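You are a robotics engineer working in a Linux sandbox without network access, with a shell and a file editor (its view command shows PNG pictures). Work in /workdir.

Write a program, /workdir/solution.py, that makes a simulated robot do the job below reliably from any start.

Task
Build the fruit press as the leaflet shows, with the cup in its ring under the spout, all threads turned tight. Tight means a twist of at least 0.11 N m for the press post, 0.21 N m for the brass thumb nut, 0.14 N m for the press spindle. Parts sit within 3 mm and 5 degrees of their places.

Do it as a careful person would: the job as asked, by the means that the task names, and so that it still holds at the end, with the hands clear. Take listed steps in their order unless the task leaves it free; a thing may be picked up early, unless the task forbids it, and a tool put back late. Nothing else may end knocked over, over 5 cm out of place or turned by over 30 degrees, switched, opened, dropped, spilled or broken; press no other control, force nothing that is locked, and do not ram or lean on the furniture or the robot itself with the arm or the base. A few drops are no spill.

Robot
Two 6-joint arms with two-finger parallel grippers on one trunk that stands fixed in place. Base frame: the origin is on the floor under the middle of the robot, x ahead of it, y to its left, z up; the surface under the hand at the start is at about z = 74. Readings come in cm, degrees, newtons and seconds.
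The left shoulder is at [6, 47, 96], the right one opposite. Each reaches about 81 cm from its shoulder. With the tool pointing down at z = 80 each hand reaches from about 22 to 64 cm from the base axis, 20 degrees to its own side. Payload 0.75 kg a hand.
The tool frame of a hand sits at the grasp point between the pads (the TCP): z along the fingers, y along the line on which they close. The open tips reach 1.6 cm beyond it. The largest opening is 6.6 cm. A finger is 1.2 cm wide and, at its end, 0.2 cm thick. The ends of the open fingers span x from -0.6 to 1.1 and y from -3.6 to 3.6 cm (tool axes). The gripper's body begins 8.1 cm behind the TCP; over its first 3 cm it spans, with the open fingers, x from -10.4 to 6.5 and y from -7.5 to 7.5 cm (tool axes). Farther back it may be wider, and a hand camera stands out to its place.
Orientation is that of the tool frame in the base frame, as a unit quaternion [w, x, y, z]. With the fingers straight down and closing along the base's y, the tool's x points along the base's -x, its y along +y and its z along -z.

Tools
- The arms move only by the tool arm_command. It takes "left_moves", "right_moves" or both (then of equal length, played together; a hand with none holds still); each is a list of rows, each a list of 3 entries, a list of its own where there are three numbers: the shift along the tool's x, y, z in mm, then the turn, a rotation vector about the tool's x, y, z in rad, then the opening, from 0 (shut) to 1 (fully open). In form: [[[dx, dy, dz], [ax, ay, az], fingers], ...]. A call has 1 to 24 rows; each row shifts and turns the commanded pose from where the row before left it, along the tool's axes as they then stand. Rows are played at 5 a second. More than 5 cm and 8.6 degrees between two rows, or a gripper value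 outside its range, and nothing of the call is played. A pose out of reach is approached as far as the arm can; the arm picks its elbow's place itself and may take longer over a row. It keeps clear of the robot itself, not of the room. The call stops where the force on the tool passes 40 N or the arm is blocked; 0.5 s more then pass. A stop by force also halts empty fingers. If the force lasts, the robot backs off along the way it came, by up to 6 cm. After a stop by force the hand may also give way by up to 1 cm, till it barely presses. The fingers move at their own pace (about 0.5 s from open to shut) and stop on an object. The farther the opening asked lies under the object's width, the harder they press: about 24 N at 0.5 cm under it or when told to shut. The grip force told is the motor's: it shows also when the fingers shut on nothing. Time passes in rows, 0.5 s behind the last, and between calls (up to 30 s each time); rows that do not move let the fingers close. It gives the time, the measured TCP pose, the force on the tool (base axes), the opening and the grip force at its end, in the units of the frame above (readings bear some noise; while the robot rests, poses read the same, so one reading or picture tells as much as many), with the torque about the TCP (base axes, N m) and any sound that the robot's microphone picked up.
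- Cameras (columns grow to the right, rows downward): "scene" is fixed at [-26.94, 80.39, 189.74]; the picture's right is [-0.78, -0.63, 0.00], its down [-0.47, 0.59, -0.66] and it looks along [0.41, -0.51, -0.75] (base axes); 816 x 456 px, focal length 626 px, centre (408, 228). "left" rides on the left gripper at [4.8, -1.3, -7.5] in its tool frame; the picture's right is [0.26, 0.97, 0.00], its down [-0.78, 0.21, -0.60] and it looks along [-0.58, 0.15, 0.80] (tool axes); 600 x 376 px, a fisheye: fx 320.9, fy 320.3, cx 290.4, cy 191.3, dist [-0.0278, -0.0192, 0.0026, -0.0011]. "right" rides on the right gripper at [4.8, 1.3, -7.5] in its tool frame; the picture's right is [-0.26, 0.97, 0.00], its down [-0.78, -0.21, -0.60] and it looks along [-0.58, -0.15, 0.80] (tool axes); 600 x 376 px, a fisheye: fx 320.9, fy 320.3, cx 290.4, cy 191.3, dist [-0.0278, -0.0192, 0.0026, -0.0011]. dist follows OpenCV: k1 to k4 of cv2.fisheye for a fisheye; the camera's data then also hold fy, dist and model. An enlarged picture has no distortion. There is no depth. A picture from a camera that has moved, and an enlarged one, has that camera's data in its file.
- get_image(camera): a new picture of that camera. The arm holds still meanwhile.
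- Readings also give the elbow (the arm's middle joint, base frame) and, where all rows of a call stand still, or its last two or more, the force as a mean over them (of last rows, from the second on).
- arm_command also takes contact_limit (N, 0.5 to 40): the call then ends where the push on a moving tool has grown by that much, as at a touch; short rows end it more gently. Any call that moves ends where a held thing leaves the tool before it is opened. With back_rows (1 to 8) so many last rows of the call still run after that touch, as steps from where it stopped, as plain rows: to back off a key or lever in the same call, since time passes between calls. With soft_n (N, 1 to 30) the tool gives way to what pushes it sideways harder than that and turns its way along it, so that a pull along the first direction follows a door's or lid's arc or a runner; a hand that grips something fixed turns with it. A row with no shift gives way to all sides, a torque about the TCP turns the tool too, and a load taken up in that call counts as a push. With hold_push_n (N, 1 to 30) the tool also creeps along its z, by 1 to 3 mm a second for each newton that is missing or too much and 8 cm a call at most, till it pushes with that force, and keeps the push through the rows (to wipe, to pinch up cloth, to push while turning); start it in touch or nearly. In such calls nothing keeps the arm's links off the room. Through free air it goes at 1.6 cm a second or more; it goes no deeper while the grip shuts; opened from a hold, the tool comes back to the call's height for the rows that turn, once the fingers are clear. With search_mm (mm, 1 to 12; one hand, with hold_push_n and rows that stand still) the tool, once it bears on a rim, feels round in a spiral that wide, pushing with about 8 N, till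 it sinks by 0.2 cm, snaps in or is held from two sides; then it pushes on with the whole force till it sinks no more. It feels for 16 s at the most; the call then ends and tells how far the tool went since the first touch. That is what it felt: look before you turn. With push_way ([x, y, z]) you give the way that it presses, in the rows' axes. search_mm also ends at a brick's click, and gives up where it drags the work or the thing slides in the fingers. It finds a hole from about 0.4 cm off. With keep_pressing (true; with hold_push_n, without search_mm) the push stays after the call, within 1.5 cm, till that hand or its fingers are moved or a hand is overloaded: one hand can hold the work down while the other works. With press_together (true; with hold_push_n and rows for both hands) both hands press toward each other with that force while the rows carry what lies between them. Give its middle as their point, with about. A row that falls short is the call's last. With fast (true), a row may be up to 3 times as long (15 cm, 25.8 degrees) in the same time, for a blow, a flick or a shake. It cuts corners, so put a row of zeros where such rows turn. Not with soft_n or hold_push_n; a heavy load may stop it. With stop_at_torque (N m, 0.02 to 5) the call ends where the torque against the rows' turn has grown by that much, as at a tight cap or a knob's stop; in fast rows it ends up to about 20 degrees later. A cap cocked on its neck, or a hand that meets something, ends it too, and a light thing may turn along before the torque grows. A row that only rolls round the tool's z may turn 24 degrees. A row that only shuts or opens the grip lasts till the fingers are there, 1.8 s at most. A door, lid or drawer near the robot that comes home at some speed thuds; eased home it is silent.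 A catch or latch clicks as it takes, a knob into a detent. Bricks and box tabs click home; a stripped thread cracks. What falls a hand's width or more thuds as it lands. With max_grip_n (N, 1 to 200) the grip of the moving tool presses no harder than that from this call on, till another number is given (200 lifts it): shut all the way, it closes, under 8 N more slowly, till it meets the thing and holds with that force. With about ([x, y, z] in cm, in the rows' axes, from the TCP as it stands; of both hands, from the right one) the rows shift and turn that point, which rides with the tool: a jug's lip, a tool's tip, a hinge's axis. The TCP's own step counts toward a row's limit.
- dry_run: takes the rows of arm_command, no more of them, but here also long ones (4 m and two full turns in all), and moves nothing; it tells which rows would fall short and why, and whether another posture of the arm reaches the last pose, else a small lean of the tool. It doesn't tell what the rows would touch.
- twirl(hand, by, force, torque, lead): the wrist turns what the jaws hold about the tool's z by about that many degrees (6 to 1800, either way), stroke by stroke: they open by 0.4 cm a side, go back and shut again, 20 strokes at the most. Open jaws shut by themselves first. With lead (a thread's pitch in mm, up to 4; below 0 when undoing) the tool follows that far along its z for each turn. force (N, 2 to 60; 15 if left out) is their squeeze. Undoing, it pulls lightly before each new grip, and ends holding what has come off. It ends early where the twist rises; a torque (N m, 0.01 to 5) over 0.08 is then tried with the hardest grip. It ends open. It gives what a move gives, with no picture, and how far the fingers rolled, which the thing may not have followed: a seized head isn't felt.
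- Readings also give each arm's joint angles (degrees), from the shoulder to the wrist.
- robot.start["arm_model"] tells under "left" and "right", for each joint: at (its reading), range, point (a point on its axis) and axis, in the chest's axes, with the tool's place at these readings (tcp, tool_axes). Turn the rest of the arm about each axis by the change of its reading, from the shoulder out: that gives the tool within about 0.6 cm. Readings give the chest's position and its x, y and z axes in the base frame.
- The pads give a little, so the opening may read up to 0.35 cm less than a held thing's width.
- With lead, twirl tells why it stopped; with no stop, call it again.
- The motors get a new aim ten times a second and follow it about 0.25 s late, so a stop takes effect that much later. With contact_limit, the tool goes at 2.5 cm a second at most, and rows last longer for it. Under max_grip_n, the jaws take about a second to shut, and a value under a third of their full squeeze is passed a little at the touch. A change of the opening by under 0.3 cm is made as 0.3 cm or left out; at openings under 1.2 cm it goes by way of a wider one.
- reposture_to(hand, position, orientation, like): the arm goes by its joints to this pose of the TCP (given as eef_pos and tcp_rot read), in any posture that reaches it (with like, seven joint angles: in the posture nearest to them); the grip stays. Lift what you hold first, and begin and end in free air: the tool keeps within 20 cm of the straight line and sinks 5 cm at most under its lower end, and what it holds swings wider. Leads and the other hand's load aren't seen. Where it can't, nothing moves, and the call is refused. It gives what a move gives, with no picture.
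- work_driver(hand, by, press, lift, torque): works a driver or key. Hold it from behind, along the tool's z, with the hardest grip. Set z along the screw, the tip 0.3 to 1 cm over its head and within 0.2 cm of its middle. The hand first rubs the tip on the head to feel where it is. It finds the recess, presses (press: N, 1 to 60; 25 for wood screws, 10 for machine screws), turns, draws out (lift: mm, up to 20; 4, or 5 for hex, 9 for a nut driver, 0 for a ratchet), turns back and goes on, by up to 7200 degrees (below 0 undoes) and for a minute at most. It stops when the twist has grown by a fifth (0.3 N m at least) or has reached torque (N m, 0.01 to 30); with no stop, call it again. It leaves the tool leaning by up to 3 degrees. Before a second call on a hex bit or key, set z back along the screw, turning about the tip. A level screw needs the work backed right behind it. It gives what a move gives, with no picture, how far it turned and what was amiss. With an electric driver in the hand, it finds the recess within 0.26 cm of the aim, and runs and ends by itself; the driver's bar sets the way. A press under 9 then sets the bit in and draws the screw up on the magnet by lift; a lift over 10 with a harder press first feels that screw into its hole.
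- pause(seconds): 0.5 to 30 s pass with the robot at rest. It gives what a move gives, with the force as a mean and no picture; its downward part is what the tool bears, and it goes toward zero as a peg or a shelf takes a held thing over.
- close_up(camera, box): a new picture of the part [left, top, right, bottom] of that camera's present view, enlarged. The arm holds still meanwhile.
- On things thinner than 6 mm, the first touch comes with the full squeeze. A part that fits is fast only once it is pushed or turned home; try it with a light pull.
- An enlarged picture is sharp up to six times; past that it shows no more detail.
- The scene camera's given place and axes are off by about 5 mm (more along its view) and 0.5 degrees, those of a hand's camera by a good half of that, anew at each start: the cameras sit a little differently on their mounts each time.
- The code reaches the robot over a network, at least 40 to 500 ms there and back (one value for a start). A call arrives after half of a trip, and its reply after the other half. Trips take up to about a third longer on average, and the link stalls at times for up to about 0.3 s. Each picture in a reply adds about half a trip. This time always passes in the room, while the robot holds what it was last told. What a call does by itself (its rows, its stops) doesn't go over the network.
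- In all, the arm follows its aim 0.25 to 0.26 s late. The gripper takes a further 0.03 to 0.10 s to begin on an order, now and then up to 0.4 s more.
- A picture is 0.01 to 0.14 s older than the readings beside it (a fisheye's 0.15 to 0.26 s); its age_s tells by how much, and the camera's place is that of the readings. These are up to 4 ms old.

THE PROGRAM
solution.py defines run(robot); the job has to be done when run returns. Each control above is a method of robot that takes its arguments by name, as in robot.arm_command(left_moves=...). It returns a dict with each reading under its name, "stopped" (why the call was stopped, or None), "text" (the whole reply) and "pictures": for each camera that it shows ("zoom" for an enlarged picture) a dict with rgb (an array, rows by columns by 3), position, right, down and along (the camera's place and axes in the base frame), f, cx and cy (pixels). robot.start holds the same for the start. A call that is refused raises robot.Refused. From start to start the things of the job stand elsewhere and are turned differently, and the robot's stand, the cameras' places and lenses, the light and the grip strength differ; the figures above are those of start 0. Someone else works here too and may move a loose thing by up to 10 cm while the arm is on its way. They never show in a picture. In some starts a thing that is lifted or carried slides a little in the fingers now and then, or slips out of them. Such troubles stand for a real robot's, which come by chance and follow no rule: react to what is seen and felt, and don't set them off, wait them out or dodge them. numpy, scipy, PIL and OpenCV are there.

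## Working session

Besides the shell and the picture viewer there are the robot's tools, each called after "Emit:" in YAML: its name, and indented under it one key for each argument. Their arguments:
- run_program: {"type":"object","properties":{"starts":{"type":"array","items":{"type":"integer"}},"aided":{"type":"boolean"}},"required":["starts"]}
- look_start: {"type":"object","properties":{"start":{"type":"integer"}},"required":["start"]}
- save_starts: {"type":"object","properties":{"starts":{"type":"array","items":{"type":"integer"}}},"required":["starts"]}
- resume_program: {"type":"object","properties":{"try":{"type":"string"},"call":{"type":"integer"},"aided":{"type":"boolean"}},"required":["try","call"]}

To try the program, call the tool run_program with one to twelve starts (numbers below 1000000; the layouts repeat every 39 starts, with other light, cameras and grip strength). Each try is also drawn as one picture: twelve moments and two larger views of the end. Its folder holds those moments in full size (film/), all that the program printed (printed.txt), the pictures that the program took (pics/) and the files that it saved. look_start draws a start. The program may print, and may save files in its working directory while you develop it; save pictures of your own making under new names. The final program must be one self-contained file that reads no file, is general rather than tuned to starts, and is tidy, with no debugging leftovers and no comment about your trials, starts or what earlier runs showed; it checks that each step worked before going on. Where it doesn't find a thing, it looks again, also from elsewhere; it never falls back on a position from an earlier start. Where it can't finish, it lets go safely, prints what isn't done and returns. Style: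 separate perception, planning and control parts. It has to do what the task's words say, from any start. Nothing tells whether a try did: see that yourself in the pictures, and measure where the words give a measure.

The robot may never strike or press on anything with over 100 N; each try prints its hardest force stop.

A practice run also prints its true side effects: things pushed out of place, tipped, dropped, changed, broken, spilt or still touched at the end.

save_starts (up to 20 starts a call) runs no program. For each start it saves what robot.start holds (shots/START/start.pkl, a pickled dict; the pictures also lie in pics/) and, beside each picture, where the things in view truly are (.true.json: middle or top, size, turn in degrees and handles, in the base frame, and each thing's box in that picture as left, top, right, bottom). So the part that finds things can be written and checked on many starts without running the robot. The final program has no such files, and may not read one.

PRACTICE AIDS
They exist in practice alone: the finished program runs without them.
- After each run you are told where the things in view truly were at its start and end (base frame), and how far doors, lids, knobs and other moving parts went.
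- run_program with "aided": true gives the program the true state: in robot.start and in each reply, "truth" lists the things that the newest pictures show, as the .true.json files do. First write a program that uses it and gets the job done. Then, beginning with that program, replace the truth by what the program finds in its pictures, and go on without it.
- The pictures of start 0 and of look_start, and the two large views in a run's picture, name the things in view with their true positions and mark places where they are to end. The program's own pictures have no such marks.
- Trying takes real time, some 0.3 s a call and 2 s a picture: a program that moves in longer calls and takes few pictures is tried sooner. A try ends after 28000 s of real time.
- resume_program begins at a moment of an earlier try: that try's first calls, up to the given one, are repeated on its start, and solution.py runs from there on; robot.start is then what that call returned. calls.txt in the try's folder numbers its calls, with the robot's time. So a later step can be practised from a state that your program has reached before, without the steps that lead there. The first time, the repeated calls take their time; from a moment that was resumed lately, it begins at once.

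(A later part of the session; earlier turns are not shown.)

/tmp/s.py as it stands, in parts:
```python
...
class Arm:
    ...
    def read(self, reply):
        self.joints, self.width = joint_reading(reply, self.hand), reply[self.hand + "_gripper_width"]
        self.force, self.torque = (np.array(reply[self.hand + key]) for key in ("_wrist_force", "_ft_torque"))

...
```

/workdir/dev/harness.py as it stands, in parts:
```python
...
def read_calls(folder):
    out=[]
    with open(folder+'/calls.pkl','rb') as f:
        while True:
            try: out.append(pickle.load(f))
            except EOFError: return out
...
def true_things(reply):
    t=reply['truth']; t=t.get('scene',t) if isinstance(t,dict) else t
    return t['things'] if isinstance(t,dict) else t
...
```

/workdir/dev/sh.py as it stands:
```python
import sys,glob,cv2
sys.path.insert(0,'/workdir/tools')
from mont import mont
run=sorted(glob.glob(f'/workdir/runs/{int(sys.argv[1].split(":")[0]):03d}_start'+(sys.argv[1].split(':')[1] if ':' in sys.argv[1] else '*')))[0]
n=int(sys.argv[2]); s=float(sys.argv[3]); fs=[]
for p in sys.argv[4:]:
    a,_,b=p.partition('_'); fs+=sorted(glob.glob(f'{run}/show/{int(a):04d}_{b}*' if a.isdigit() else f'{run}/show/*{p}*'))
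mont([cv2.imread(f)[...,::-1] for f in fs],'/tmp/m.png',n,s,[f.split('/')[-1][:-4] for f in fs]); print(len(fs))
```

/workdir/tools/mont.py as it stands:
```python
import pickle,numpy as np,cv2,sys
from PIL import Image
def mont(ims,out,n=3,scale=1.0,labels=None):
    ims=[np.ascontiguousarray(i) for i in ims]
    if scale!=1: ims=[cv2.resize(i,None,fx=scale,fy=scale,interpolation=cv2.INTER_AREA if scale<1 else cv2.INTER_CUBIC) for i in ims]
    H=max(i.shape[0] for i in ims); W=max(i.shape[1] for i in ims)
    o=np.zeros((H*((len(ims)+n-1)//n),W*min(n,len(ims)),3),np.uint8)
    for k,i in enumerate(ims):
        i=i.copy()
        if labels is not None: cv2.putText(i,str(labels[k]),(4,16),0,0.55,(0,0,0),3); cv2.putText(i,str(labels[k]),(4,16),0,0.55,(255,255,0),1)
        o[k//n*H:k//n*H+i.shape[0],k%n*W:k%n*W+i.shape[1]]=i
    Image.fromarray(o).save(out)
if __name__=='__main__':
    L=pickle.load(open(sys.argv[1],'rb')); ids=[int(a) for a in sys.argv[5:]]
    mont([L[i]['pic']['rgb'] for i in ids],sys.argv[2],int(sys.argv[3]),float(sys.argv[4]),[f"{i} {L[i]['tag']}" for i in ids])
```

```bash
cd /workdir; python dev/sh.py 037:30 2 0.9 299_measure_hoop_left 299_measure_hoop_right 307_measure_hoop_left 307_measure_hoop_right; cat dev/t32.py; python dev/t32.py runs/037_start30 'basket hoop' 276 312
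```

```text
4
exec(open('/workdir/dev/lib.py').read())
folder,name,a,b=sys.argv[1],sys.argv[2],int(sys.argv[3]),int(sys.argv[4])
for i,(n,kw,e) in list(enumerate(read_calls(folder)))[a:b]:
    o=[(o['centre'],o['yaw'],o['tilt']) for o in true_things(e) if name in o['name']]
    print(i+1,n,e.get('t'),o[:2],e.get('left_eef_pos'),e.get('left_gripper_width'),e.get('right_eef_pos'),e.get('right_gripper_width'))
277 close_up None [([60.5, -11.2, 74.8], -11.0, 0)] None None None None
278 arm_command 516.1 [([60.5, -11.2, 74.8], -11.0, 0)] [50.67, 20.74, 94.38] 1.59 [62.35, -18.32, 79.49] 2.59
279 close_up None [([60.5, -11.2, 74.8], -11.0, 0)] None None None None
280 arm_command 518.0 [([60.5, -11.2, 74.8], -11.0, 0)] [50.68, 20.76, 94.45] 1.59 [63.86, -16.91, 76.98] 2.59
281 arm_command 519.4 [([60.5, -11.2, 74.8], -11.0, 0)] [50.69, 20.76, 94.49] 1.59 [64.7, -16.07, 75.59] 2.59
282 arm_command 520.4 [([60.5, -11.3, 75.2], -9.0, 3)] [50.68, 20.75, 94.52] 1.59 [64.8, -16.08, 75.7] 1.44
283 arm_command 522.2 [([60.5, -11.2, 77.6], -9.0, 3)] [50.71, 20.76, 94.6] 1.59 [64.8, -16.06, 78.13] 1.44
284 arm_command 526.1 [([50.1, -4.6, 104.2], -2.0, 13)] [50.72, 20.73, 94.66] 1.59 [54.93, -8.94, 104.73] 1.44
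285 arm_command 529.7 [([23.3, 3.1, 105.1], 7.0, 5)] [50.72, 20.72, 94.75] 1.59 [29.16, -0.57, 105.28] 1.44
286 close_up None [([23.3, 3.1, 105.1], 7.0, 5)] None None None None
287 arm_command 534.9 [([23.3, 3.0, 105.1], 7.0, 5)] [20.66, 9.25, 111.57] 2.59 [29.11, -0.68, 105.34] 1.44
288 close_up None [([23.3, 3.0, 105.1], 7.0, 5)] None None None None
289 arm_command 536.9 [([23.3, 3.0, 105.1], 7.0, 5)] [20.3, 8.84, 108.38] 2.59 [29.1, -0.7, 105.35] 1.44
290 arm_command 538.3 [([23.3, 3.0, 105.1], 7.0, 5)] [20.08, 8.75, 106.6] 2.59 [29.09, -0.72, 105.37] 1.44
291 arm_command 539.3 [([23.2, 3.0, 105.2], 7.0, 6)] [20.05, 8.74, 106.59] 1.48 [29.08, -0.68, 105.35] 1.44
292 arm_command 540.3 [([23.2, 3.0, 105.6], 6.0, 8)] [20.04, 8.74, 106.58] 1.41 [28.9, -0.66, 105.57] 2.15
293 arm_command 541.9 [([23.2, 3.0, 105.6], 6.0, 8)] [20.03, 8.75, 106.57] 1.41 [28.31, -1.64, 107.17] 2.15
294 arm_command 543.5 [([23.1, 3.0, 105.6], 5.0, 8)] [19.97, 8.76, 106.56] 1.41 [27.32, -3.07, 109.62] 2.15
295 arm_command 547.3 [([23.0, 3.0, 105.6], 5.0, 8)] [19.96, 8.78, 106.55] 1.41 [29.96, -40.97, 118.02] 2.15
296 arm_command 551.9 [([23.0, 3.0, 105.6], 5.0, 8)] [19.94, 8.81, 106.56] 1.41 [49.66, 1.63, 101.03] 2.15
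297 arm_command 555.7 [([51.0, 14.9, 91.9], -1.0, 5)] [48.72, 20.89, 92.54] 1.41 [49.74, 1.71, 101.02] 2.15
298 close_up None [([51.0, 14.9, 91.9], -1.0, 5)] None None None None
299 close_up None [([51.0, 14.9, 91.9], -1.0, 5)] None None None None
300 arm_command 558.6 [([51.0, 14.9, 90.3], -1.0, 0)] [48.61, 20.78, 91.44] 1.41 [49.75, 1.73, 101.02] 2.15
301 arm_command 560.2 [([51.0, 15.1, 90.3], -1.0, 0)] [48.68, 20.94, 91.49] 1.41 [49.75, 1.74, 101.02] 2.15
302 arm_command 561.4 [([51.2, 14.9, 90.1], -1.0, 0)] [48.83, 20.76, 91.21] 1.41 [49.75, 1.74, 101.02] 2.15
303 arm_command 562.8 [([51.0, 15.1, 91.0], 0.0, 0)] [48.63, 20.97, 92.13] 1.41 [49.76, 1.75, 101.02] 2.15
304 arm_command 566.1 [([51.1, 15.0, 91.4], 0.0, 0)] [48.68, 20.91, 92.49] 1.41 [46.7, -2.13, 108.2] 2.15
305 arm_command 567.0 [([51.0, 15.0, 91.4], -1.0, 0)] [48.7, 20.89, 92.49] 1.41 [46.69, -2.13, 108.24] 2.15
306 close_up None [([51.0, 15.0, 91.4], -1.0, 0)] None None None None
307 close_up None [([51.0, 15.0, 91.4], -1.0, 0)] None None None None
308 arm_command 569.5 [([51.0, 15.0, 90.3], 0.0, 0)] [48.63, 20.83, 91.47] 1.41 [46.64, -2.12, 108.35] 2.15
309 arm_command 570.7 [([51.1, 14.8, 90.1], 0.0, 0)] [48.73, 20.72, 91.23] 1.41 [46.64, -2.12, 108.4] 2.15
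310 arm_command 572.1 [([51.1, 15.1, 91.0], 0.0, 1)] [48.68, 20.93, 92.2] 1.41 [46.67, -2.14, 108.48] 2.15
311 arm_command 574.0 [([51.1, 15.0, 91.1], 0.0, 1)] [48.72, 20.91, 92.29] 1.41 [47.37, 1.92, 100.99] 2.15
312 arm_command 574.8 [([51.1, 15.0, 91.1], 0.0, 0)] [48.74, 20.88, 92.31] 1.41 [47.35, 1.94, 100.97] 2.15
```

View /tmp/m.png

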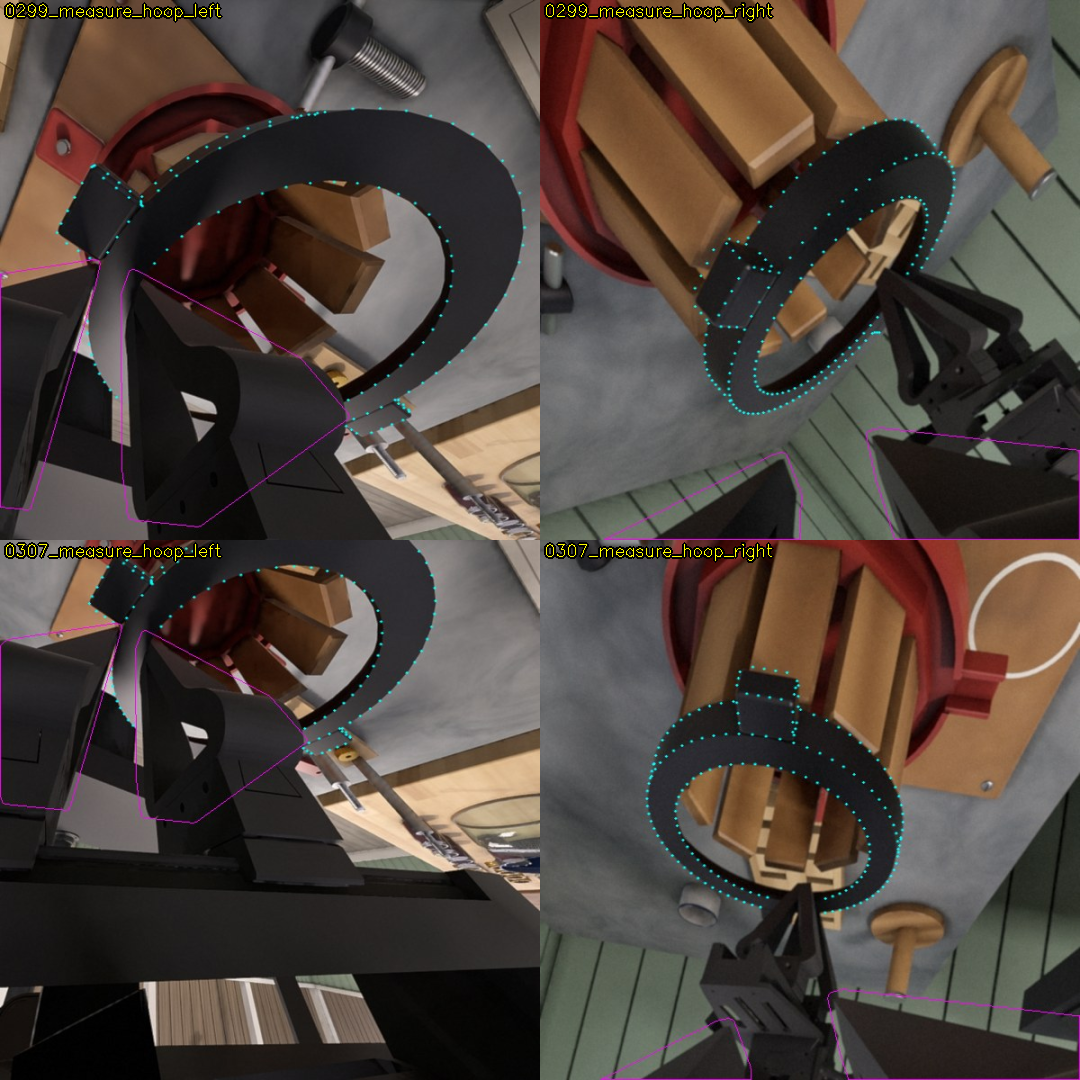

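```bash
cd /workdir; for s in 34 0 5 16 19 22 35 36; do echo == $s; awk '/DONE s90/{f=1} /DONE hoop/{f=0} f' runs/037_start$s/notes.txt | grep -E "pick|hand over|pushed|placed|trouble|lifted|closed" | cut -c1-150 | head -22; done
```

```text
== 34
[266] pick hoop right cost=4.28 width=1.53 at=[ 5.08 -3.77  1.08] tilt=39.74
[271] closed hoop width=1.48 wanted=1.53 error=[ 0.01 -0.08 -0.01  0.14  0.26 -0.06] grip=33.20
[272] lifted rise=[-0.14 -0.04  2.5 ] force=[ 3.1  1.  -5.7]
[278] pushed goal=0.60 lag=0.00 at=[-0.02  0.06  0.61 -0.08 -0.54  0.36] force=[-0.3 -0.4 -0.9]
[279] pushed goal=-0.25 lag=0.00 at=[ 0.22  0.28  0.29  0.89 -0.89  0.39] force=[2.  2.  6.1]
[280] pushed goal=-0.70 lag=0.00 at=[ 0.23  0.26  0.16  0.58 -1.57  0.5 ] force=[-0.5 -1.5  6.9]
[286] placed hoop off=[ 0.12  0.34  0.03 -0.09  0.3   0.3 ] at=[ 0.12  0.34 14.16] yaw=0.30
[289] placed hoop off=[ 0.13  0.37  0.01 -0.    0.23  0.2 ] at=[ 0.13  0.37 14.14] yaw=0.20
[289] trouble the hoop does not sit in its place 
[289] pick hoop left cost=0.84 width=1.53 at=[1.95 6.01 1.1 ] tilt=0.24
[298] closed hoop width=1.44 wanted=1.53 error=[-0.08  0.05  0.04 -0.14 -0.06 -0.39] grip=33.20
[299] lifted rise=[-0.12 -0.06  2.15] force=[ 1.3 -0.2 -5. ]
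[307] pushed goal=0.60 lag=0.33 at=[ 0.42 -0.17  1.46 -1.16 -1.21 -0.05] force=[ 3.1 -2.1 13.2]
[311] hand over hoop cost=2.69 at=[-5.08  3.77  1.08]
[319] closed hoop width=1.52 wanted=1.53 error=[-0.09 -0.08 -0.1   0.03  0.03 -0.05] grip=33.00
[330] pushed goal=0.60 lag=0.00 at=[ 0.04  0.02  0.53  0.14 -0.31  0.3 ] force=[-0.2  0.6 -1.1]
[331] pushed goal=-0.25 lag=0.00 at=[ 0.1   0.17  0.26  0.65 -0.6   0.29] force=[-0.7  0.2  2. ]
[332] pushed goal=-0.70 lag=0.00 at=[ 0.28  0.28  0.13  1.08 -0.95 -0.02] force=[0.3 0.6 5.8]
[338] placed hoop off=[ 0.12  0.19  0.   -0.08  0.32  0.12] at=[ 0.12  0.19 14.13] yaw=0.12
== 0
[277] pick hoop right cost=1.78 width=1.53 at=[ 5.08 -3.76  1.09] tilt=29.91
[283] closed hoop width=1.48 wanted=1.53 error=[ 0.01 -0.06 -0.02  0.08  0.14 -0.08] grip=23.90
[284] lifted rise=[-0.14 -0.14  2.53] force=[ 1.9  2.2 -4.4]
[290] pushed goal=0.60 lag=0.00 at=[ 0.13  0.06  0.8   0.32 -0.46  0.35] force=[-0.1  1.2  1.2]
[291] pushed goal=-0.25 lag=0.00 at=[ 0.31  0.35  0.77  1.25 -1.2   0.48] force=[ 1.   1.1 10.5]
[292] pushed goal=-0.70 lag=0.00 at=[ 0.29  0.16  0.66  0.87 -1.15  0.32] force=[-2.  -4.5  9.7]
[298] pushed goal=0.60 lag=0.00 at=[ 0.03 -0.02  0.66 -0.18 -0.35  0.39] force=[ 0.7  1.1 -0.5]
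[299] pushed goal=-0.25 lag=0.00 at=[ 0.14  0.22  0.31  0.69 -0.8   0.8 ] force=[1.1 1.6 5.2]
[300] pushed goal=-0.70 lag=0.00 at=[ 0.27  0.33  0.16  0.91 -1.44  0.74] force=[-0.1 -0.6  6.4]
[306] placed hoop off=[ 0.25  0.35 -0.    0.11  0.16  0.41] at=[ 0.25  0.35 14.13] yaw=0.41
[309] placed hoop off=[ 0.28  0.4   0.01 -0.15  0.34  0.15] at=[ 0.28  0.4  14.14] yaw=0.15
[309] trouble the hoop does not sit in its place 
[309] pick hoop left cost=0.84 width=1.53 at=[5.11 3.71 1.1 ] tilt=0.37
[315] closed hoop width=1.48 wanted=1.53 error=[ 0.01 -0.01  0.05 -0.1  -0.22 -0.16] grip=23.90
[316] lifted rise=[-0.17  0.01  2.24] force=[-0.1  0.5 -4.5]
[323] pushed goal=0.60 lag=0.41 at=[ 0.28 -0.31  1.4  -1.24 -1.24 -0.22] force=[ 3.6 -3.3 13. ]
[327] hand over hoop cost=5.18 at=[2.01 5.99 1.08]
[334] closed hoop width=1.53 wanted=1.53 error=[ 0.05 -0.01  0.02 -0.17 -0.18  0.31] grip=24.50
[343] trouble the way is out of the right arm's reach 
[343] hand over hoop cost=0.92 at=[ 5.12 -3.7   1.1 ]
[352] closed hoop width=1.51 wanted=1.53 error=[ 0.02  0.04 -0.14  0.01 -0.02 -0.1 ] grip=24.10
[363] pushed goal=0.60 lag=0.00 at=[ 0.07  0.15  0.65  0.29 -0.   -0.02] force=[ 0.  -1.1 -0.2]
== 5
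[337] pick hoop right cost=1.70 width=1.53 at=[6.32 0.03 1.09] tilt=19.75
[343] closed hoop width=1.46 wanted=1.53 error=[ 0.02 -0.03  0.09  0.16  0.24 -0.19] grip=30.20
[344] lifted rise=[-0.33 -0.02  2.31] force=[ 0.6  0.7 -4.4]
[351] pushed goal=0.60 lag=0.00 at=[ 0.1  -0.01  0.7   0.38  0.03 -0.29] force=[0.1 1.  1.3]
[352] pushed goal=-0.25 lag=0.00 at=[ 0.3   0.1   0.65  1.16 -0.31 -0.58] force=[ 0.4 -0.6  9. ]
[353] pushed goal=-0.70 lag=0.00 at=[ 0.44  0.23  0.7   1.63 -0.7  -0.68] force=[ 1.4 -0.8 11.9]
[359] pushed goal=0.60 lag=0.00 at=[-0.01  0.04  0.61  0.41 -0.02 -0.22] force=[1.6 1.  2. ]
[360] pushed goal=-0.25 lag=0.00 at=[ 0.16  0.03  0.12  0.66 -0.34 -0.32] force=[2.5 2.1 2.6]
[366] placed hoop off=[ 0.09 -0.02 -0.02  0.2  -0.04 -0.51] at=[ 0.09 -0.02 14.11] yaw=-0.51
== 16
[331] pick hoop right cost=4.49 width=1.53 at=[1.96 6.01 1.1 ] tilt=4.92
[336] closed hoop width=1.45 wanted=1.53 error=[-0.05  0.07 -0.09 -0.08  0.13 -0.  ] grip=32.80
[337] lifted rise=[ 0.   -0.03  2.42] force=[ 2.3  1.4 -4.1]
[337] hand over hoop cost=1.27 at=[-2.01 -5.99  1.08]
[346] closed hoop width=1.50 wanted=1.53 error=[-0.06 -0.08 -0.16 -0.07 -0.01  0.07] grip=32.50
[360] pushed goal=0.60 lag=0.20 at=[-0.08 -0.15  0.58 -0.27 -0.36 -0.05] force=[-0.3  0.9  0.5]
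[361] pushed goal=-0.25 lag=0.20 at=[-0.01 -0.46  0.54 -0.74 -0.92 -0.22] force=[-3.9  1.6  7.4]
[362] pushed goal=-0.70 lag=0.20 at=[ 0.3  -0.36  0.19 -1.18 -0.99 -0.15] force=[ 1.2 -0.7  6.9]
[368] placed hoop off=[ 0.23 -0.07  0.03 -0.34  0.06 -1.82] at=[ 0.23 -0.07 14.16] yaw=-1.83
== 19
[360] pick hoop right cost=0.97 width=1.53 at=[1.96 6.01 1.1 ] tilt=4.98
[366] closed hoop width=1.44 wanted=1.53 error=[-0.1  -0.05 -0.01 -0.28  0.15 -0.08] grip=26.10
[367] lifted rise=[-0.06  0.03  2.44] force=[ 1.6  0.4 -5. ]
[375] pushed goal=0.60 lag=0.00 at=[-0.    0.04  0.85 -0.12 -0.02 -0.04] force=[ 5.9  4.6 -1.9]
[376] pushed goal=-0.25 lag=0.00 at=[-0.    0.1   0.16  0.05 -0.2  -0.15] force=[ 0.7 -0.4  1.9]
[377] pushed goal=-0.70 lag=0.00 at=[ 0.04  0.1  -0.01  0.33 -0.6  -0.1 ] force=[ 0.9  1.9 12.1]
[383] placed hoop off=[-0.02  0.02 -0.01  0.11  0.13 -0.46] at=[-0.02  0.02 14.12] yaw=-0.46
== 22
[402] pick hoop right cost=1.51 width=1.53 at=[1.99 6.   1.09] tilt=19.76
[407] closed hoop width=1.47 wanted=1.53 error=[-0.   -0.08 -0.02  0.08 -0.08 -0.1 ] grip=33.10
[408] lifted rise=[ 0.02 -0.19  2.73] force=[ 0.5  0.2 -5.9]
[417] pushed goal=0.60 lag=0.00 at=[ 0.1  -0.07  0.76  0.28 -0.15 -0.12] force=[-2.7 -2.3 -2.4]
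[418] pushed goal=-0.25 lag=0.00 at=[-0.02  0.09  0.01  0.22 -0.24  0.16] force=[ 0.3 -0.3  2.2]
[424] placed hoop off=[-0.05  0.09 -0.    0.24  0.28  0.39] at=[-0.05  0.09 14.13] yaw=0.39
== 35
[286] pick hoop right cost=2.24 width=1.53 at=[ 5.08 -3.76  1.09] tilt=29.66
[292] closed hoop width=1.46 wanted=1.53 error=[ 0.12  0.02 -0.11  0.21  0.18  0.05] grip=33.70
[293] lifted rise=[-0.13 -0.03  2.59] force=[ 2.8  0.7 -5.9]
[299] pushed goal=0.60 lag=0.00 at=[ 0.22  0.06  0.41 -0.01 -0.45  0.32] force=[2.3 3.4 5.4]
[300] pushed goal=-0.25 lag=0.00 at=[ 0.2   0.09  0.34  0.46 -0.61  0.39] force=[4.7 6.3 0. ]
[301] pushed goal=-0.70 lag=0.00 at=[ 0.27  0.23  0.14  0.79 -1.12  0.4 ] force=[ 0.3 -0.7  6.3]
[307] placed hoop off=[ 0.13  0.11  0.01  0.2  -0.12  0.66] at=[ 0.13  0.11 14.14] yaw=0.66
== 36
[284] pick hoop right cost=1.18 width=1.53 at=[5.1  3.73 1.1 ] tilt=9.84
[291] closed hoop width=1.43 wanted=1.53 error=[-0.03  0.04  0.04 -0.31 -0.03  0.3 ] grip=31.50
[292] lifted rise=[-0.27 -0.03  2.45] force=[ 0.1 -0.8 -4.9]
[298] pushed goal=0.60 lag=0.00 at=[ 0.22  0.09  1.13  0.85 -0.34 -0.36] force=[4.6 7.3 3.2]
[306] pushed goal=0.60 lag=0.00 at=[ 0.3   0.09  0.98  0.79 -0.5  -0.43] force=[1.2 3.1 4.7]
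[307] pushed goal=-0.25 lag=0.00 at=[ 0.49  0.24  0.96  1.39 -0.83 -0.56] force=[ 3.   2.9 13.9]
[308] pushed goal=-0.70 lag=0.00 at=[ 0.56  0.28  1.01  1.84 -1.03 -0.54] force=[ 1.4  1.6 14.7]
[315] pushed goal=0.60 lag=0.00 at=[ 0.22  0.11  0.93  0.34 -0.24 -0.1 ] force=[1.8 0.8 4.1]
[316] pushed goal=-0.25 lag=0.00 at=[ 0.55  0.19  0.97  1.37 -0.78 -0.65] force=[ 3.4  4.  13.3]
[317] pushed goal=-0.70 lag=0.00 at=[ 0.64  0.2   1.    1.73 -1.07 -0.76] force=[ 1.4  0.  11.9]
[318] hand over hoop cost=1.42 at=[6.32 0.05 1.09]
[326] closed hoop width=1.48 wanted=1.53 error=[-0.02  0.06 -0.01 -0.26  0.02 -0.05] grip=31.80
[340] pushed goal=0.60 lag=0.00 at=[-0.01 -0.03  0.66 -0.17 -0.21  0.14] force=[-2.5  1.7  0.1]
[341] pushed goal=-0.25 lag=0.00 at=[ 0.17 -0.07  0.14 -0.65 -0.73 -0.21] force=[-0.4  0.   2.7]
[347] placed hoop off=[-0.13 -0.   -0.05 -0.12 -0.03  0.78] at=[-0.13 -0.   14.08] yaw=0.78
```

```bash
cd /workdir; cat > dev/t65.py <<'EOF'
exec(open('/workdir/dev/lib.py').read())
# when does a seated stave leave its slot?
folder=sys.argv[1]; prev=None
for i,(n,kw,e) in enumerate(read_calls(folder)):
    o=[o for o in true_things(e) if o['name']=='oak stave']
    odd=[(x['centre'],x['tilt']) for x in o if (x['tilt']>3 and x['tilt']<177) or (abs(x['centre'][2]-84.6)>.25 and abs(x['centre'][2]-79.7)>.25)]
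    if i>int(sys.argv[2]) and odd!=prev and i<int(sys.argv[3]): print(i+1,n,odd,[(o['centre'],o['tilt']) for o in true_things(e) if o['name']=='basket hoop'],e.get('heard'))
    prev=odd
EOF
python dev/t65.py runs/037_start34 265 340 | cut -c1-200; echo; grep -n "DONE" runs/037_start0/notes.txt | cut -d: -f2 | tr '\n' ' '; python dev/t65.py runs/037_start0 60 400 | tail -12| cut -c1-200
```

```text
299 arm_command [([37.6, 10.3, 86.7], 2)] [([41.1, 15.3, 91.3], 2)] None
300 arm_command [([37.8, 10.3, 86.9], 3)] [([41.2, 15.2, 91.6], 2)] None
301 arm_command [([37.8, 10.1, 87.0], 3)] [([41.2, 15.0, 91.7], 2)] None
304 arm_command [([37.8, 9.7, 86.4], 1)] [([41.3, 14.7, 90.8], 1)] None
305 arm_command [([37.3, 10.1, 86.4], 2)] [([40.9, 15.0, 90.8], 2)] None
306 arm_command [([37.2, 10.2, 86.4], 2)] [([40.9, 15.0, 90.8], 3)] None
307 arm_command [([37.5, 10.1, 86.5], 5)] [([41.4, 14.8, 90.8], 6)] None
308 arm_command [([37.1, 10.3, 87.1], 6)] [([41.1, 15.0, 91.4], 9)] None
309 arm_command [([37.1, 10.3, 87.2], 6)] [([41.1, 15.0, 91.6], 9)] None
310 close_up [([37.1, 10.3, 87.3], 6)] [([41.1, 15.0, 91.6], 9)] None
312 arm_command [([35.3, 10.2, 93.7], 4)] [([40.6, 7.7, 98.4], 6)] None
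313 arm_command [([31.0, 8.1, 100.6], 6)] [([29.2, 2.9, 105.8], 11)] None
315 arm_command [([31.0, 8.2, 100.6], 6)] [([29.1, 3.0, 105.8], 11)] None
318 arm_command [([30.9, 8.2, 100.7], 6)] [([29.1, 3.0, 105.9], 11)] None
319 arm_command [([31.0, 8.2, 100.7], 6)] [([29.1, 3.0, 105.9], 11)] None
320 arm_command [([27.6, -0.9, 75.9], 87)] [([29.1, 3.1, 105.9], 10)] thud

[66] DONE survey  [87] DONE s54  [108] DONE s18  [127] DONE s-18  [148] DONE s-54  [168] DONE s-90  [188] DONE s-126  [209] DONE s-162  [232] DONE s162  [253] DONE s126  [277] DONE s90  [370] DONE hoop  [391] DONE ram  [499] DONE leftpost  [607] DONE rightpost  [630] DONE yoke  [775] DONE leftnut  [898] DONE rightnut  323 arm_command [([35.2, 8.2, 86.5], 5)] [([41.2, 9.8, 90.8], 15)] None
324 arm_command [([34.9, 8.5, 87.0], 7)] [([41.0, 10.1, 91.2], 18)] None
325 arm_command [([34.9, 8.4, 87.4], 7)] [([41.0, 10.0, 91.6], 18)] None
327 close_up [([35.0, 8.4, 87.4], 7)] [([41.1, 10.0, 91.7], 18)] None
328 arm_command [([30.6, 0.3, 100.8], 14)] [([34.4, -3.2, 106.3], 11)] None
329 close_up [([30.6, 0.2, 100.7], 14)] [([34.4, -3.2, 106.3], 11)] None
330 arm_command [([30.6, 0.2, 100.6], 14)] [([34.4, -3.2, 106.2], 11)] None
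332 arm_command [([30.5, 0.2, 100.6], 14)] [([34.4, -3.2, 106.1], 11)] None
333 arm_command [([30.5, 0.2, 100.5], 14)] [([34.4, -3.2, 106.1], 11)] None
334 arm_command [([30.4, 0.2, 100.5], 14)] [([34.3, -3.3, 106.0], 10)] None
335 arm_command [([35.0, -6.3, 76.8], 89)] [([34.3, -3.1, 106.1], 8)] thud
336 arm_command [([37.5, -5.2, 75.4], 99)] [([34.3, -3.1, 106.1], 8)] None
```

```bash
cd /workdir; for s in 34; do echo == $s; awk '/DONE rightnut/{f=1} /DONE spindle/{f=0} f' runs/037_start$s/notes.txt | grep -vE "anchor|side view|measure" | cut -c1-150 | head -120 | awk 'NR<42 || NR>96'; done
```

```text
== 34
[859] DONE rightnut 
[863] pick spindle right cost=2.40 width=1.40 at=[ 0.04 -0.14  5.43] tilt=6.49
[866] locate spindle support=0.46 seen=72 err=[-0.01 -0.26  0.04 -0.91  0.17  0.05]
[868] approach 0 off=0.25 miss=[0.16 0.15 0.12] force=[-1.5 -1.1  1.2]
[869] approach 1 off=0.24 miss=[0.16 0.18 0.03] force=[-1.1 -0.9  1.4]
[870] approach 2 off=0.02 miss=[-0.02  0.   -0.01] force=[-2.4  0.7  1.3]
[871] closed spindle width=1.26 wanted=1.40 error=[ 0.01 -0.01  0.01  0.19  0.09 -0.19] grip=33.00
[872] lifted rise=[0.12 0.09 2.67] force=[ 1.  -0.1 -4.4]
[872] seat spindle cost=0.99 seat=10
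[879] approach 0 off=0.14 miss=[0.11 0.09 0.34] force=[ 0.4 -0.1 -0.1]
[880] approach 1 off=0.14 miss=[-0.11  0.07  0.49] force=[-0.6  0.5 -0.2]
[881] approach 2 off=0.04 miss=[-0.01  0.03  0.53] force=[ 0.2  0.9 -0.6]
[882] pushed goal=0.17 lag=0.53 at=[ 0.09 -0.1   0.53 -0.39 -0.09  0.24] force=[-0.2 -1.5  1.1]
[883] pushed goal=-0.25 lag=0.53 at=[ 0.04 -0.04  0.08 -0.43 -0.02  0.23] force=[-1.2 -2.7  2.6]
[884] led in at=[-0.03 -0.09  0.05 -0.58  0.22 -9.57] force=[-0.2 -0.7 -2.2] torque=[-0.01 -0.08  0.07]
[891] placed spindle off=[-0.    0.02  0.    0.16  0.02  0.59] at=[-0.01 -0.02 19.26] yaw=141.44
[891] crank Crank(merit=-7.5, hand='left', bearing=-42.558897510854074, tilt=0, first=212.44110248914592) 
[896] push angle=30 lag=-0.50 up=-0.02 F=1.83
[897] push angle=57 lag=2.79 up=0.06 F=-0.80
[898] push angle=85 lag=4.39 up=0.06 F=0.52
[899] push angle=113 lag=6.28 up=0.03 F=4.99
[900] push angle=146 lag=3.22 up=-0.01 F=5.13
[901] push angle=178 lag=1.91 up=0.00 F=4.45
[902] push angle=206 lag=3.31 up=0.01 F=1.88
[903] push angle=212 lag=2.91 up=-0.01 F=2.84
[908] placed spindle off=[-0.02  0.    0.01  0.1   0.28  0.26] at=[-0.03 -0.01 19.  ] yaw=-24.66
[912] push angle=30 lag=-0.96 up=0.03 F=1.51
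[913] push angle=58 lag=1.64 up=0.10 F=-1.25
[914] push angle=86 lag=3.07 up=0.09 F=2.09
[915] push angle=116 lag=3.63 up=0.05 F=5.37
[916] push angle=146 lag=3.44 up=0.00 F=5.20
[917] push angle=178 lag=1.92 up=-0.02 F=4.33
[918] push angle=206 lag=3.59 up=0.00 F=2.51
[919] push angle=210 lag=4.66 up=0.03 F=2.17
[925] placed spindle off=[ 0.01  0.01  0.04 -0.27 -0.09  1.9 ] at=[-0.05 -0.02 18.74] yaw=158.75
[930] push angle=29 lag=0.12 up=-0.00 F=3.50
[931] push angle=58 lag=1.92 up=0.08 F=-1.43
[932] push angle=86 lag=3.02 up=0.05 F=1.78
[933] push angle=116 lag=3.15 up=0.10 F=4.66
[934] push angle=147 lag=2.95 up=0.02 F=5.93
[935] push angle=177 lag=2.58 up=0.01 F=5.02
```

```bash
cd /workdir; for s in 22 5 16 0 35 36; do echo == $s; awk '/DONE rightnut/{f=1} /DONE spindle/{f=0} f' runs/037_start$s/notes.txt | grep -E "led in|placed|crank|trouble|lean|pushed" | sed 's/off=.*at=/at=/' | cut -c1-130 | head -17; done
```

```text
== 22
[1053] pushed goal=0.17 lag=0.43 at=[ 0.23 -0.06 -0.02  0.15 -0.61 -0.02] force=[-3.3 -3.   8. ]
[1054] led in at=[ 0.21 -0.04 -0.01 -0.16 -0.82 -9.66] force=[5.6 4.5 0.7] torque=[-0.07  0.21  0.05]
[1061] placed spindle at=[ 0.03  0.05 19.28] yaw=64.15
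[1061] crank Crank(merit=-50.5, hand='right', bearing=40.30108746650298, tilt=40, first=325.30108746650296) 
[1071] placed spindle at=[ 0.01  0.07 19.29] yaw=64.60
[1080] placed spindle at=[ 0.01  0.08 19.29] yaw=64.67
[1089] placed spindle at=[ 0.    0.08 19.3 ] yaw=64.51
[1098] placed spindle at=[-0.    0.08 19.29] yaw=64.52
[1107] placed spindle at=[-0.01  0.08 19.29] yaw=64.56
[1116] placed spindle at=[-0.02  0.08 19.29] yaw=64.53
[1125] placed spindle at=[-0.02  0.08 19.29] yaw=64.48
[1134] placed spindle at=[-0.03  0.09 19.29] yaw=64.61
[1143] placed spindle at=[-0.04  0.09 19.29] yaw=64.44
[1152] placed spindle at=[-0.04  0.09 19.29] yaw=64.46
[1161] placed spindle at=[-0.04  0.08 19.29] yaw=64.45
[1170] placed spindle at=[-0.05  0.09 19.29] yaw=64.42
[1179] placed spindle at=[-0.05  0.09 19.29] yaw=64.37
== 5
[953] pushed goal=0.17 lag=0.40 at=[-0.01 -0.06  0.17 -0.42  0.21 -0.04] force=[ 0.9 -0.2 -0.9]
[954] pushed goal=-0.25 lag=0.40 at=[-0.02 -0.06  0.08 -0.67  0.21  0.07] force=[2.6 3.1 2.8]
[955] led in at=[-0.03 -0.1   0.06 -0.9   0.33 -4.93] force=[ 3.5  3.7 -3.1] torque=[ 0.01 -0.05  0.06]
[962] placed spindle at=[ 0.02  0.07 19.26] yaw=160.89
[962] crank Crank(merit=-50.5, hand='right', bearing=46.30643225695408, tilt=40, first=331.30643225695405) 
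[975] placed spindle at=[ 0.04  0.04 19.17] yaw=89.65
[985] placed spindle at=[ 0.02  0.03 19.2 ] yaw=86.11
[995] placed spindle at=[ 0.02  0.06 19.19] yaw=86.03
[1005] placed spindle at=[ 0.02  0.06 19.18] yaw=86.25
[1015] placed spindle at=[ 0.01  0.06 19.18] yaw=86.05
[1025] placed spindle at=[ 0.01  0.06 19.18] yaw=86.02
[1035] placed spindle at=[ 0.01  0.07 19.17] yaw=85.96
[1045] placed spindle at=[ 0.01  0.06 19.18] yaw=85.56
[1055] placed spindle at=[ 0.01  0.06 19.18] yaw=85.56
[1065] placed spindle at=[ 0.01  0.06 19.17] yaw=85.53
[1075] placed spindle at=[ 0.01  0.05 19.17] yaw=85.50
[1085] placed spindle at=[ 0.01  0.07 19.17] yaw=85.80
== 16
[1053] pushed goal=0.17 lag=0.10 at=[-0.    0.04  0.08  0.01  0.05 -0.13] force=[ 1.1 -0.5  1.1]
[1055] led in at=[ -0.02  -0.05   0.02   0.08   0.07 -39.62] force=[ -5.8 -10.1  -1.4] torque=[0.06 0.08 0.11]
[1061] placed spindle at=[ 0.   -0.   19.26] yaw=50.15
[1061] crank Crank(merit=-35.5, hand='left', bearing=-39.79735602467281, tilt=25, first=245.2026439753272) 
[1076] placed spindle at=[ 0.01 -0.01 19.16] yaw=-0.16
[1090] placed spindle at=[-0.   -0.01 18.88] yaw=-175.41
[1100] placed spindle at=[ 0.   -0.01 18.88] yaw=-175.45
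[1110] placed spindle at=[ 0.   -0.01 18.87] yaw=-179.56
[1124] placed spindle at=[-0.   -0.02 18.6 ] yaw=6.40
[1134] placed spindle at=[-0.01 -0.01 18.61] yaw=4.61
[1144] placed spindle at=[-0.02 -0.01 18.62] yaw=3.73
[1154] placed spindle at=[-0.02 -0.01 18.62] yaw=3.56
[1164] placed spindle at=[-0.01 -0.02 18.61] yaw=3.60
[1174] placed spindle at=[-0.01 -0.02 18.61] yaw=3.61
[1184] placed spindle at=[-0.   -0.03 18.6 ] yaw=1.04
[1198] placed spindle at=[-0.01 -0.02 18.32] yaw=-175.73
[1208] placed spindle at=[-0.01 -0.02 18.3 ] yaw=-176.96
== 0
[935] pushed goal=0.17 lag=0.23 at=[-0.06 -0.    0.25 -0.22 -0.03  0.27] force=[ 0.3 -1.1 -0.4]
[936] pushed goal=-0.25 lag=0.23 at=[ 0.1   0.05  0.05 -0.11 -0.27  0.14] force=[-1.7  0.2  5.7]
[938] led in at=[  0.15   0.04  -0.03   0.09  -0.59 -44.56] force=[ 0.  -1.   0.6] torque=[0.24 0.02 0.06]
[944] placed spindle at=[-0.02 -0.02 19.22] yaw=-43.90
[944] crank Crank(merit=-14.0, hand='left', bearing=-46.595693327468325, tilt=5, first=223.40430667253167) 
[959] placed spindle at=[-0.01 -0.01 18.95] yaw=159.60
[973] placed spindle at=[-0.02 -0.01 18.64] yaw=-16.63
[987] placed spindle at=[-0.02  0.01 18.33] yaw=163.38
[1001] placed spindle at=[-0.02  0.01 18.05] yaw=-16.32
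[1015] placed spindle at=[-0.02  0.01 17.73] yaw=161.48
[1030] placed spindle at=[ 0.    0.01 17.44] yaw=-16.33
[1046] placed spindle at=[ 0.01  0.01 17.15] yaw=164.54
[1057] lean went=0.32 up=0.11 F=-1.34 force=[ 2.9 -1.3  3.3] radius=3.66
[1063] placed spindle at=[ 0.02  0.02 16.88] yaw=0.87
[1070] lean went=-0.84 up=-0.01 F=0.71 force=[-0.2  0.7  6.9] radius=3.55
[1076] placed spindle at=[ 0.02  0.01 16.89] yaw=0.81
[1083] lean went=-0.76 up=0.02 F=1.12 force=[-0.3  1.1  5.6] radius=3.46
== 35
[874] pushed goal=0.17 lag=0.67 at=[-0.05 -0.15  0.23 -0.37 -0.33 -0.19] force=[ 0.3 -1.  -0.1]
[875] pushed goal=-0.25 lag=0.67 at=[-0.02 -0.16  0.06 -0.71 -0.69  0.06] force=[-2.5  0.3  5.2]
[876] led in at=[ -0.07  -0.24   0.01  -1.02  -0.31 -24.97] force=[-2.9  2.3 -1.1] torque=[-0.08 -0.03  0.07]
[883] placed spindle at=[-0.03 -0.01 19.28] yaw=23.39
[883] crank Crank(merit=-15.5, hand='left', bearing=-46.293397866106346, tilt=5, first=238.70660213389365) 
[895] placed spindle at=[-0.03  0.01 19.22] yaw=-3.44
[911] placed spindle at=[-0.04  0.02 18.94] yaw=178.57
[927] placed spindle at=[-0.04  0.02 18.64] yaw=-1.46
[943] placed spindle at=[-0.04  0.03 18.34] yaw=178.32
[959] placed spindle at=[-0.04  0.05 18.04] yaw=-1.17
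[975] placed spindle at=[-0.04  0.04 17.74] yaw=178.77
[991] placed spindle at=[-0.04  0.05 17.44] yaw=-1.65
[1007] placed spindle at=[-0.05  0.05 17.15] yaw=179.64
[1017] lean went=2.46 up=-0.13 F=4.60 force=[-2.6  4.   2.4] radius=2.92
[1024] placed spindle at=[-0.05 -0.02 16.91] yaw=45.62
[1033] lean went=-0.18 up=-0.09 F=2.90 force=[-2.   2.1  2.1] radius=3.21
[1040] placed spindle at=[-0.03 -0.04 16.9 ] yaw=45.24
== 36
[889] pushed goal=0.17 lag=0.39 at=[-0.04  0.02  0.08  0.3  -0.23 -0.08] force=[ 2.1  5.5 -0.3]
[890] led in at=[ -0.     0.03   0.03   0.53  -0.34 -14.67] force=[-0.1  1.2 -0.8] torque=[-0.3   0.06  0.01]
[896] placed spindle at=[-0.    0.05 19.25] yaw=-14.87
[896] crank Crank(merit=-24.0, hand='left', bearing=-50.367480397921184, tilt=15, first=219.63251960207882) 
[913] placed spindle at=[-0.02  0.09 18.98] yaw=161.91
[927] placed spindle at=[-0.02  0.11 18.68] yaw=-18.33
[941] placed spindle at=[-0.02  0.13 18.38] yaw=160.32
[955] placed spindle at=[-0.02  0.14 18.08] yaw=-18.24
[969] placed spindle at=[-0.02  0.14 17.79] yaw=162.78
[983] placed spindle at=[-0.03  0.15 17.49] yaw=-17.67
[997] placed spindle at=[-0.02  0.14 17.18] yaw=163.22
[1008] lean went=0.26 up=0.04 F=1.37 force=[1.6 1.3 2.2] radius=3.59
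[1014] placed spindle at=[-0.04  0.11 16.91] yaw=-0.00
[1022] lean went=-1.11 up=0.04 F=1.88 force=[-2.5  1.9  5.7] radius=3.48
[1028] placed spindle at=[-0.03  0.1  16.91] yaw=0.02
[1036] lean went=-1.17 up=0.02 F=2.61 force=[-2.2  2.6  6.2] radius=3.42
[1042] placed spindle at=[-0.03  0.09 16.91] yaw=-0.01
```

```bash
cd /workdir; f(){ awk -v a=$2 -v b=$3 '{n=substr($1,2)+0} n>=a && n<=b' runs/037_start$1/notes.txt | grep -vE "anchor|side view|measure" | cut -c1-140; }; echo 34; f 34 1005 1040; echo 22; f 22 1062 1080; echo 5; f 5 963 985; echo 16; f 16 1077 1110; echo 0; f 0 1048 1070; echo 35; f 35 1008 1034
```

```text
34
[1006] placed spindle off=[ 0.02  0.01 -0.02 -0.22 -0.14  1.48] at=[-0.03  0.02 17.24] yaw=-23.03
[1010] push angle=29 lag=0.57 up=-0.01 F=1.91
[1011] push angle=58 lag=1.45 up=0.11 F=-0.74
[1012] push angle=86 lag=3.19 up=0.10 F=2.79
[1013] push angle=116 lag=3.25 up=0.05 F=4.39
[1014] push angle=148 lag=1.66 up=-0.01 F=5.72
[1015] push angle=178 lag=1.09 up=0.05 F=4.35
[1016] push angle=202 lag=7.10 up=0.07 F=4.85
[1017] push angle=206 lag=8.09 up=0.09 F=4.11
[1022] placed spindle off=[-0.02  0.02 -0.01  0.24  0.31  5.34] at=[-0.02 -0.01 16.93] yaw=165.64
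[1026] push angle=23 lag=6.00 up=0.12 F=5.64
[1027] push angle=37 lag=22.43 up=0.23 F=7.00
[1028] lean went=4.77 up=0.17 F=16.41 force=[  2.7 -20.8   3.8] radius=3.57
[1029] lean went=4.39 up=0.08 F=21.01 force=[ -4.2 -22.9   1.3] radius=3.59
[1030] lean went=3.82 up=-0.05 F=25.80 force=[ -2.8 -29.7  -4. ] radius=3.66
[1036] placed spindle off=[ 0.    0.01  0.06 -0.16 -0.14  5.02] at=[-0.03 -0.02 16.95] yaw=150.78
[1036] DONE spindle 
[1036] pick cup left cost=0.04 width=5.45 at=[0.  0.  2.5] tilt=9.93
[1039] locate cup support=0.88 seen=97 err=[ 0.09  0.1   0.2  -0.15 -0.05 -0.  ]
22
[1065] push angle=156 lag=-1.53 up=-0.11 F=5.79
[1066] push angle=185 lag=-0.68 up=-0.21 F=5.62
[1067] push angle=215 lag=-0.62 up=-0.17 F=4.93
[1071] placed spindle off=[ 0.01  0.02  0.01 -0.08 -0.29  0.44] at=[ 0.01  0.07 19.29] yaw=64.60
[1074] push angle=155 lag=-0.25 up=-0.10 F=4.43
[1075] push angle=185 lag=-0.75 up=-0.22 F=5.67
[1076] push angle=211 lag=3.17 up=-0.20 F=3.56
[1080] placed spindle off=[ 0.    0.01  0.    0.02 -0.01  0.07] at=[ 0.01  0.08 19.29] yaw=64.67
5
[966] push angle=78 lag=1.67 up=0.02 F=0.23
[967] push angle=108 lag=1.56 up=0.10 F=-2.16
[968] push angle=139 lag=0.49 up=-0.03 F=4.86
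[969] push angle=168 lag=1.09 up=-0.03 F=6.79
[970] push angle=198 lag=1.49 up=-0.01 F=4.25
[971] push angle=213 lag=1.82 up=-0.06 F=3.88
[975] placed spindle off=[-0.03 -0.01  0.02 -0.38  0.8  -2.48] at=[ 0.04  0.04 19.17] yaw=89.65
[978] push angle=139 lag=0.63 up=0.06 F=5.34
[979] push angle=170 lag=-0.07 up=-0.02 F=5.73
[980] push angle=200 lag=-0.09 up=-0.13 F=5.52
[981] push angle=215 lag=-0.72 up=-0.03 F=4.86
[985] placed spindle off=[-0.01  0.01  0.03  0.05  0.27 -3.48] at=[ 0.02  0.03 19.2 ] yaw=86.11
16
[1079] push angle=28 lag=1.69 up=0.01 F=5.90
[1080] push angle=57 lag=2.37 up=0.09 F=3.76
[1081] push angle=91 lag=-1.45 up=0.08 F=-1.42
[1082] push angle=112 lag=7.32 up=0.06 F=3.76
[1083] push angle=149 lag=0.47 up=-0.05 F=5.38
[1084] push angle=179 lag=0.15 up=0.05 F=5.67
[1085] push angle=209 lag=0.59 up=0.05 F=5.58
[1086] push angle=213 lag=1.64 up=0.03 F=5.51
[1090] placed spindle off=[ 0.02 -0.    0.01 -0.2  -0.15 -1.12] at=[-0.   -0.01 18.88] yaw=-175.41
[1093] push angle=134 lag=0.58 up=0.11 F=4.23
[1094] push angle=164 lag=0.26 up=0.16 F=5.02
[1095] push angle=193 lag=1.48 up=0.03 F=3.96
[1096] push angle=213 lag=1.93 up=0.02 F=3.65
[1100] placed spindle off=[-0.    0.   -0.    0.05  0.02 -0.04] at=[ 0.   -0.01 18.88] yaw=-175.45
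[1103] push angle=141 lag=-1.07 up=-0.09 F=3.89
[1104] push angle=169 lag=0.76 up=-0.04 F=4.30
[1105] push angle=200 lag=-0.09 up=-0.07 F=4.69
[1106] push angle=214 lag=0.09 up=-0.10 F=4.27
[1110] placed spindle off=[-0.   -0.   -0.01  0.22  0.09 -3.7 ] at=[ 0.   -0.01 18.87] yaw=-179.56
0
[1049] push angle=27 lag=2.05 up=-0.00 F=4.63
[1050] push angle=56 lag=3.92 up=-0.01 F=1.78
[1051] push angle=83 lag=6.20 up=0.04 F=-1.85
[1052] push angle=114 lag=5.76 up=0.17 F=5.31
[1053] push angle=149 lag=0.84 up=0.02 F=6.50
[1054] push angle=175 lag=4.08 up=-0.02 F=10.22
[1055] push angle=196 lag=13.98 up=0.09 F=15.24
[1056] push angle=196 lag=18.37 up=0.09 F=21.56
[1057] lean went=0.32 up=0.11 F=-1.34 force=[ 2.9 -1.3  3.3] radius=3.66
[1063] placed spindle off=[ 0.    0.01  0.01 -0.04 -0.02  1.04] at=[ 0.02  0.02 16.88] yaw=0.87
[1066] push angle=125 lag=-0.15 up=0.04 F=4.25
[1067] push angle=157 lag=-2.08 up=0.05 F=4.93
[1068] push angle=185 lag=-0.83 up=-0.02 F=3.56
[1069] push angle=193 lag=21.37 up=-0.03 F=23.94
[1070] lean went=-0.84 up=-0.01 F=0.71 force=[-0.2  0.7  6.9] radius=3.55
35
[1011] push angle=30 lag=-0.60 up=-0.01 F=5.55
[1012] push angle=58 lag=1.38 up=0.03 F=1.94
[1013] push angle=87 lag=2.95 up=0.09 F=-0.57
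[1014] push angle=113 lag=6.56 up=0.15 F=3.61
[1015] push angle=140 lag=9.42 up=0.03 F=6.94
[1016] push angle=164 lag=15.63 up=-0.11 F=20.02
[1017] lean went=2.46 up=-0.13 F=4.60 force=[-2.6  4.   2.4] radius=2.92
[1024] placed spindle off=[-0.06 -0.05 -0.02 -0.26  0.08 -1.48] at=[-0.05 -0.02 16.91] yaw=45.62
[1028] push angle=91 lag=-1.97 up=-0.06 F=-0.78
[1029] push angle=121 lag=-1.35 up=-0.12 F=2.90
[1030] push angle=152 lag=-2.29 up=-0.15 F=4.26
[1031] push angle=167 lag=12.15 up=-0.12 F=23.05
[1032] push angle=167 lag=42.85 up=-0.09 F=4.39
[1033] lean went=-0.18 up=-0.09 F=2.90 force=[-2.   2.1  2.1] radius=3.21
```

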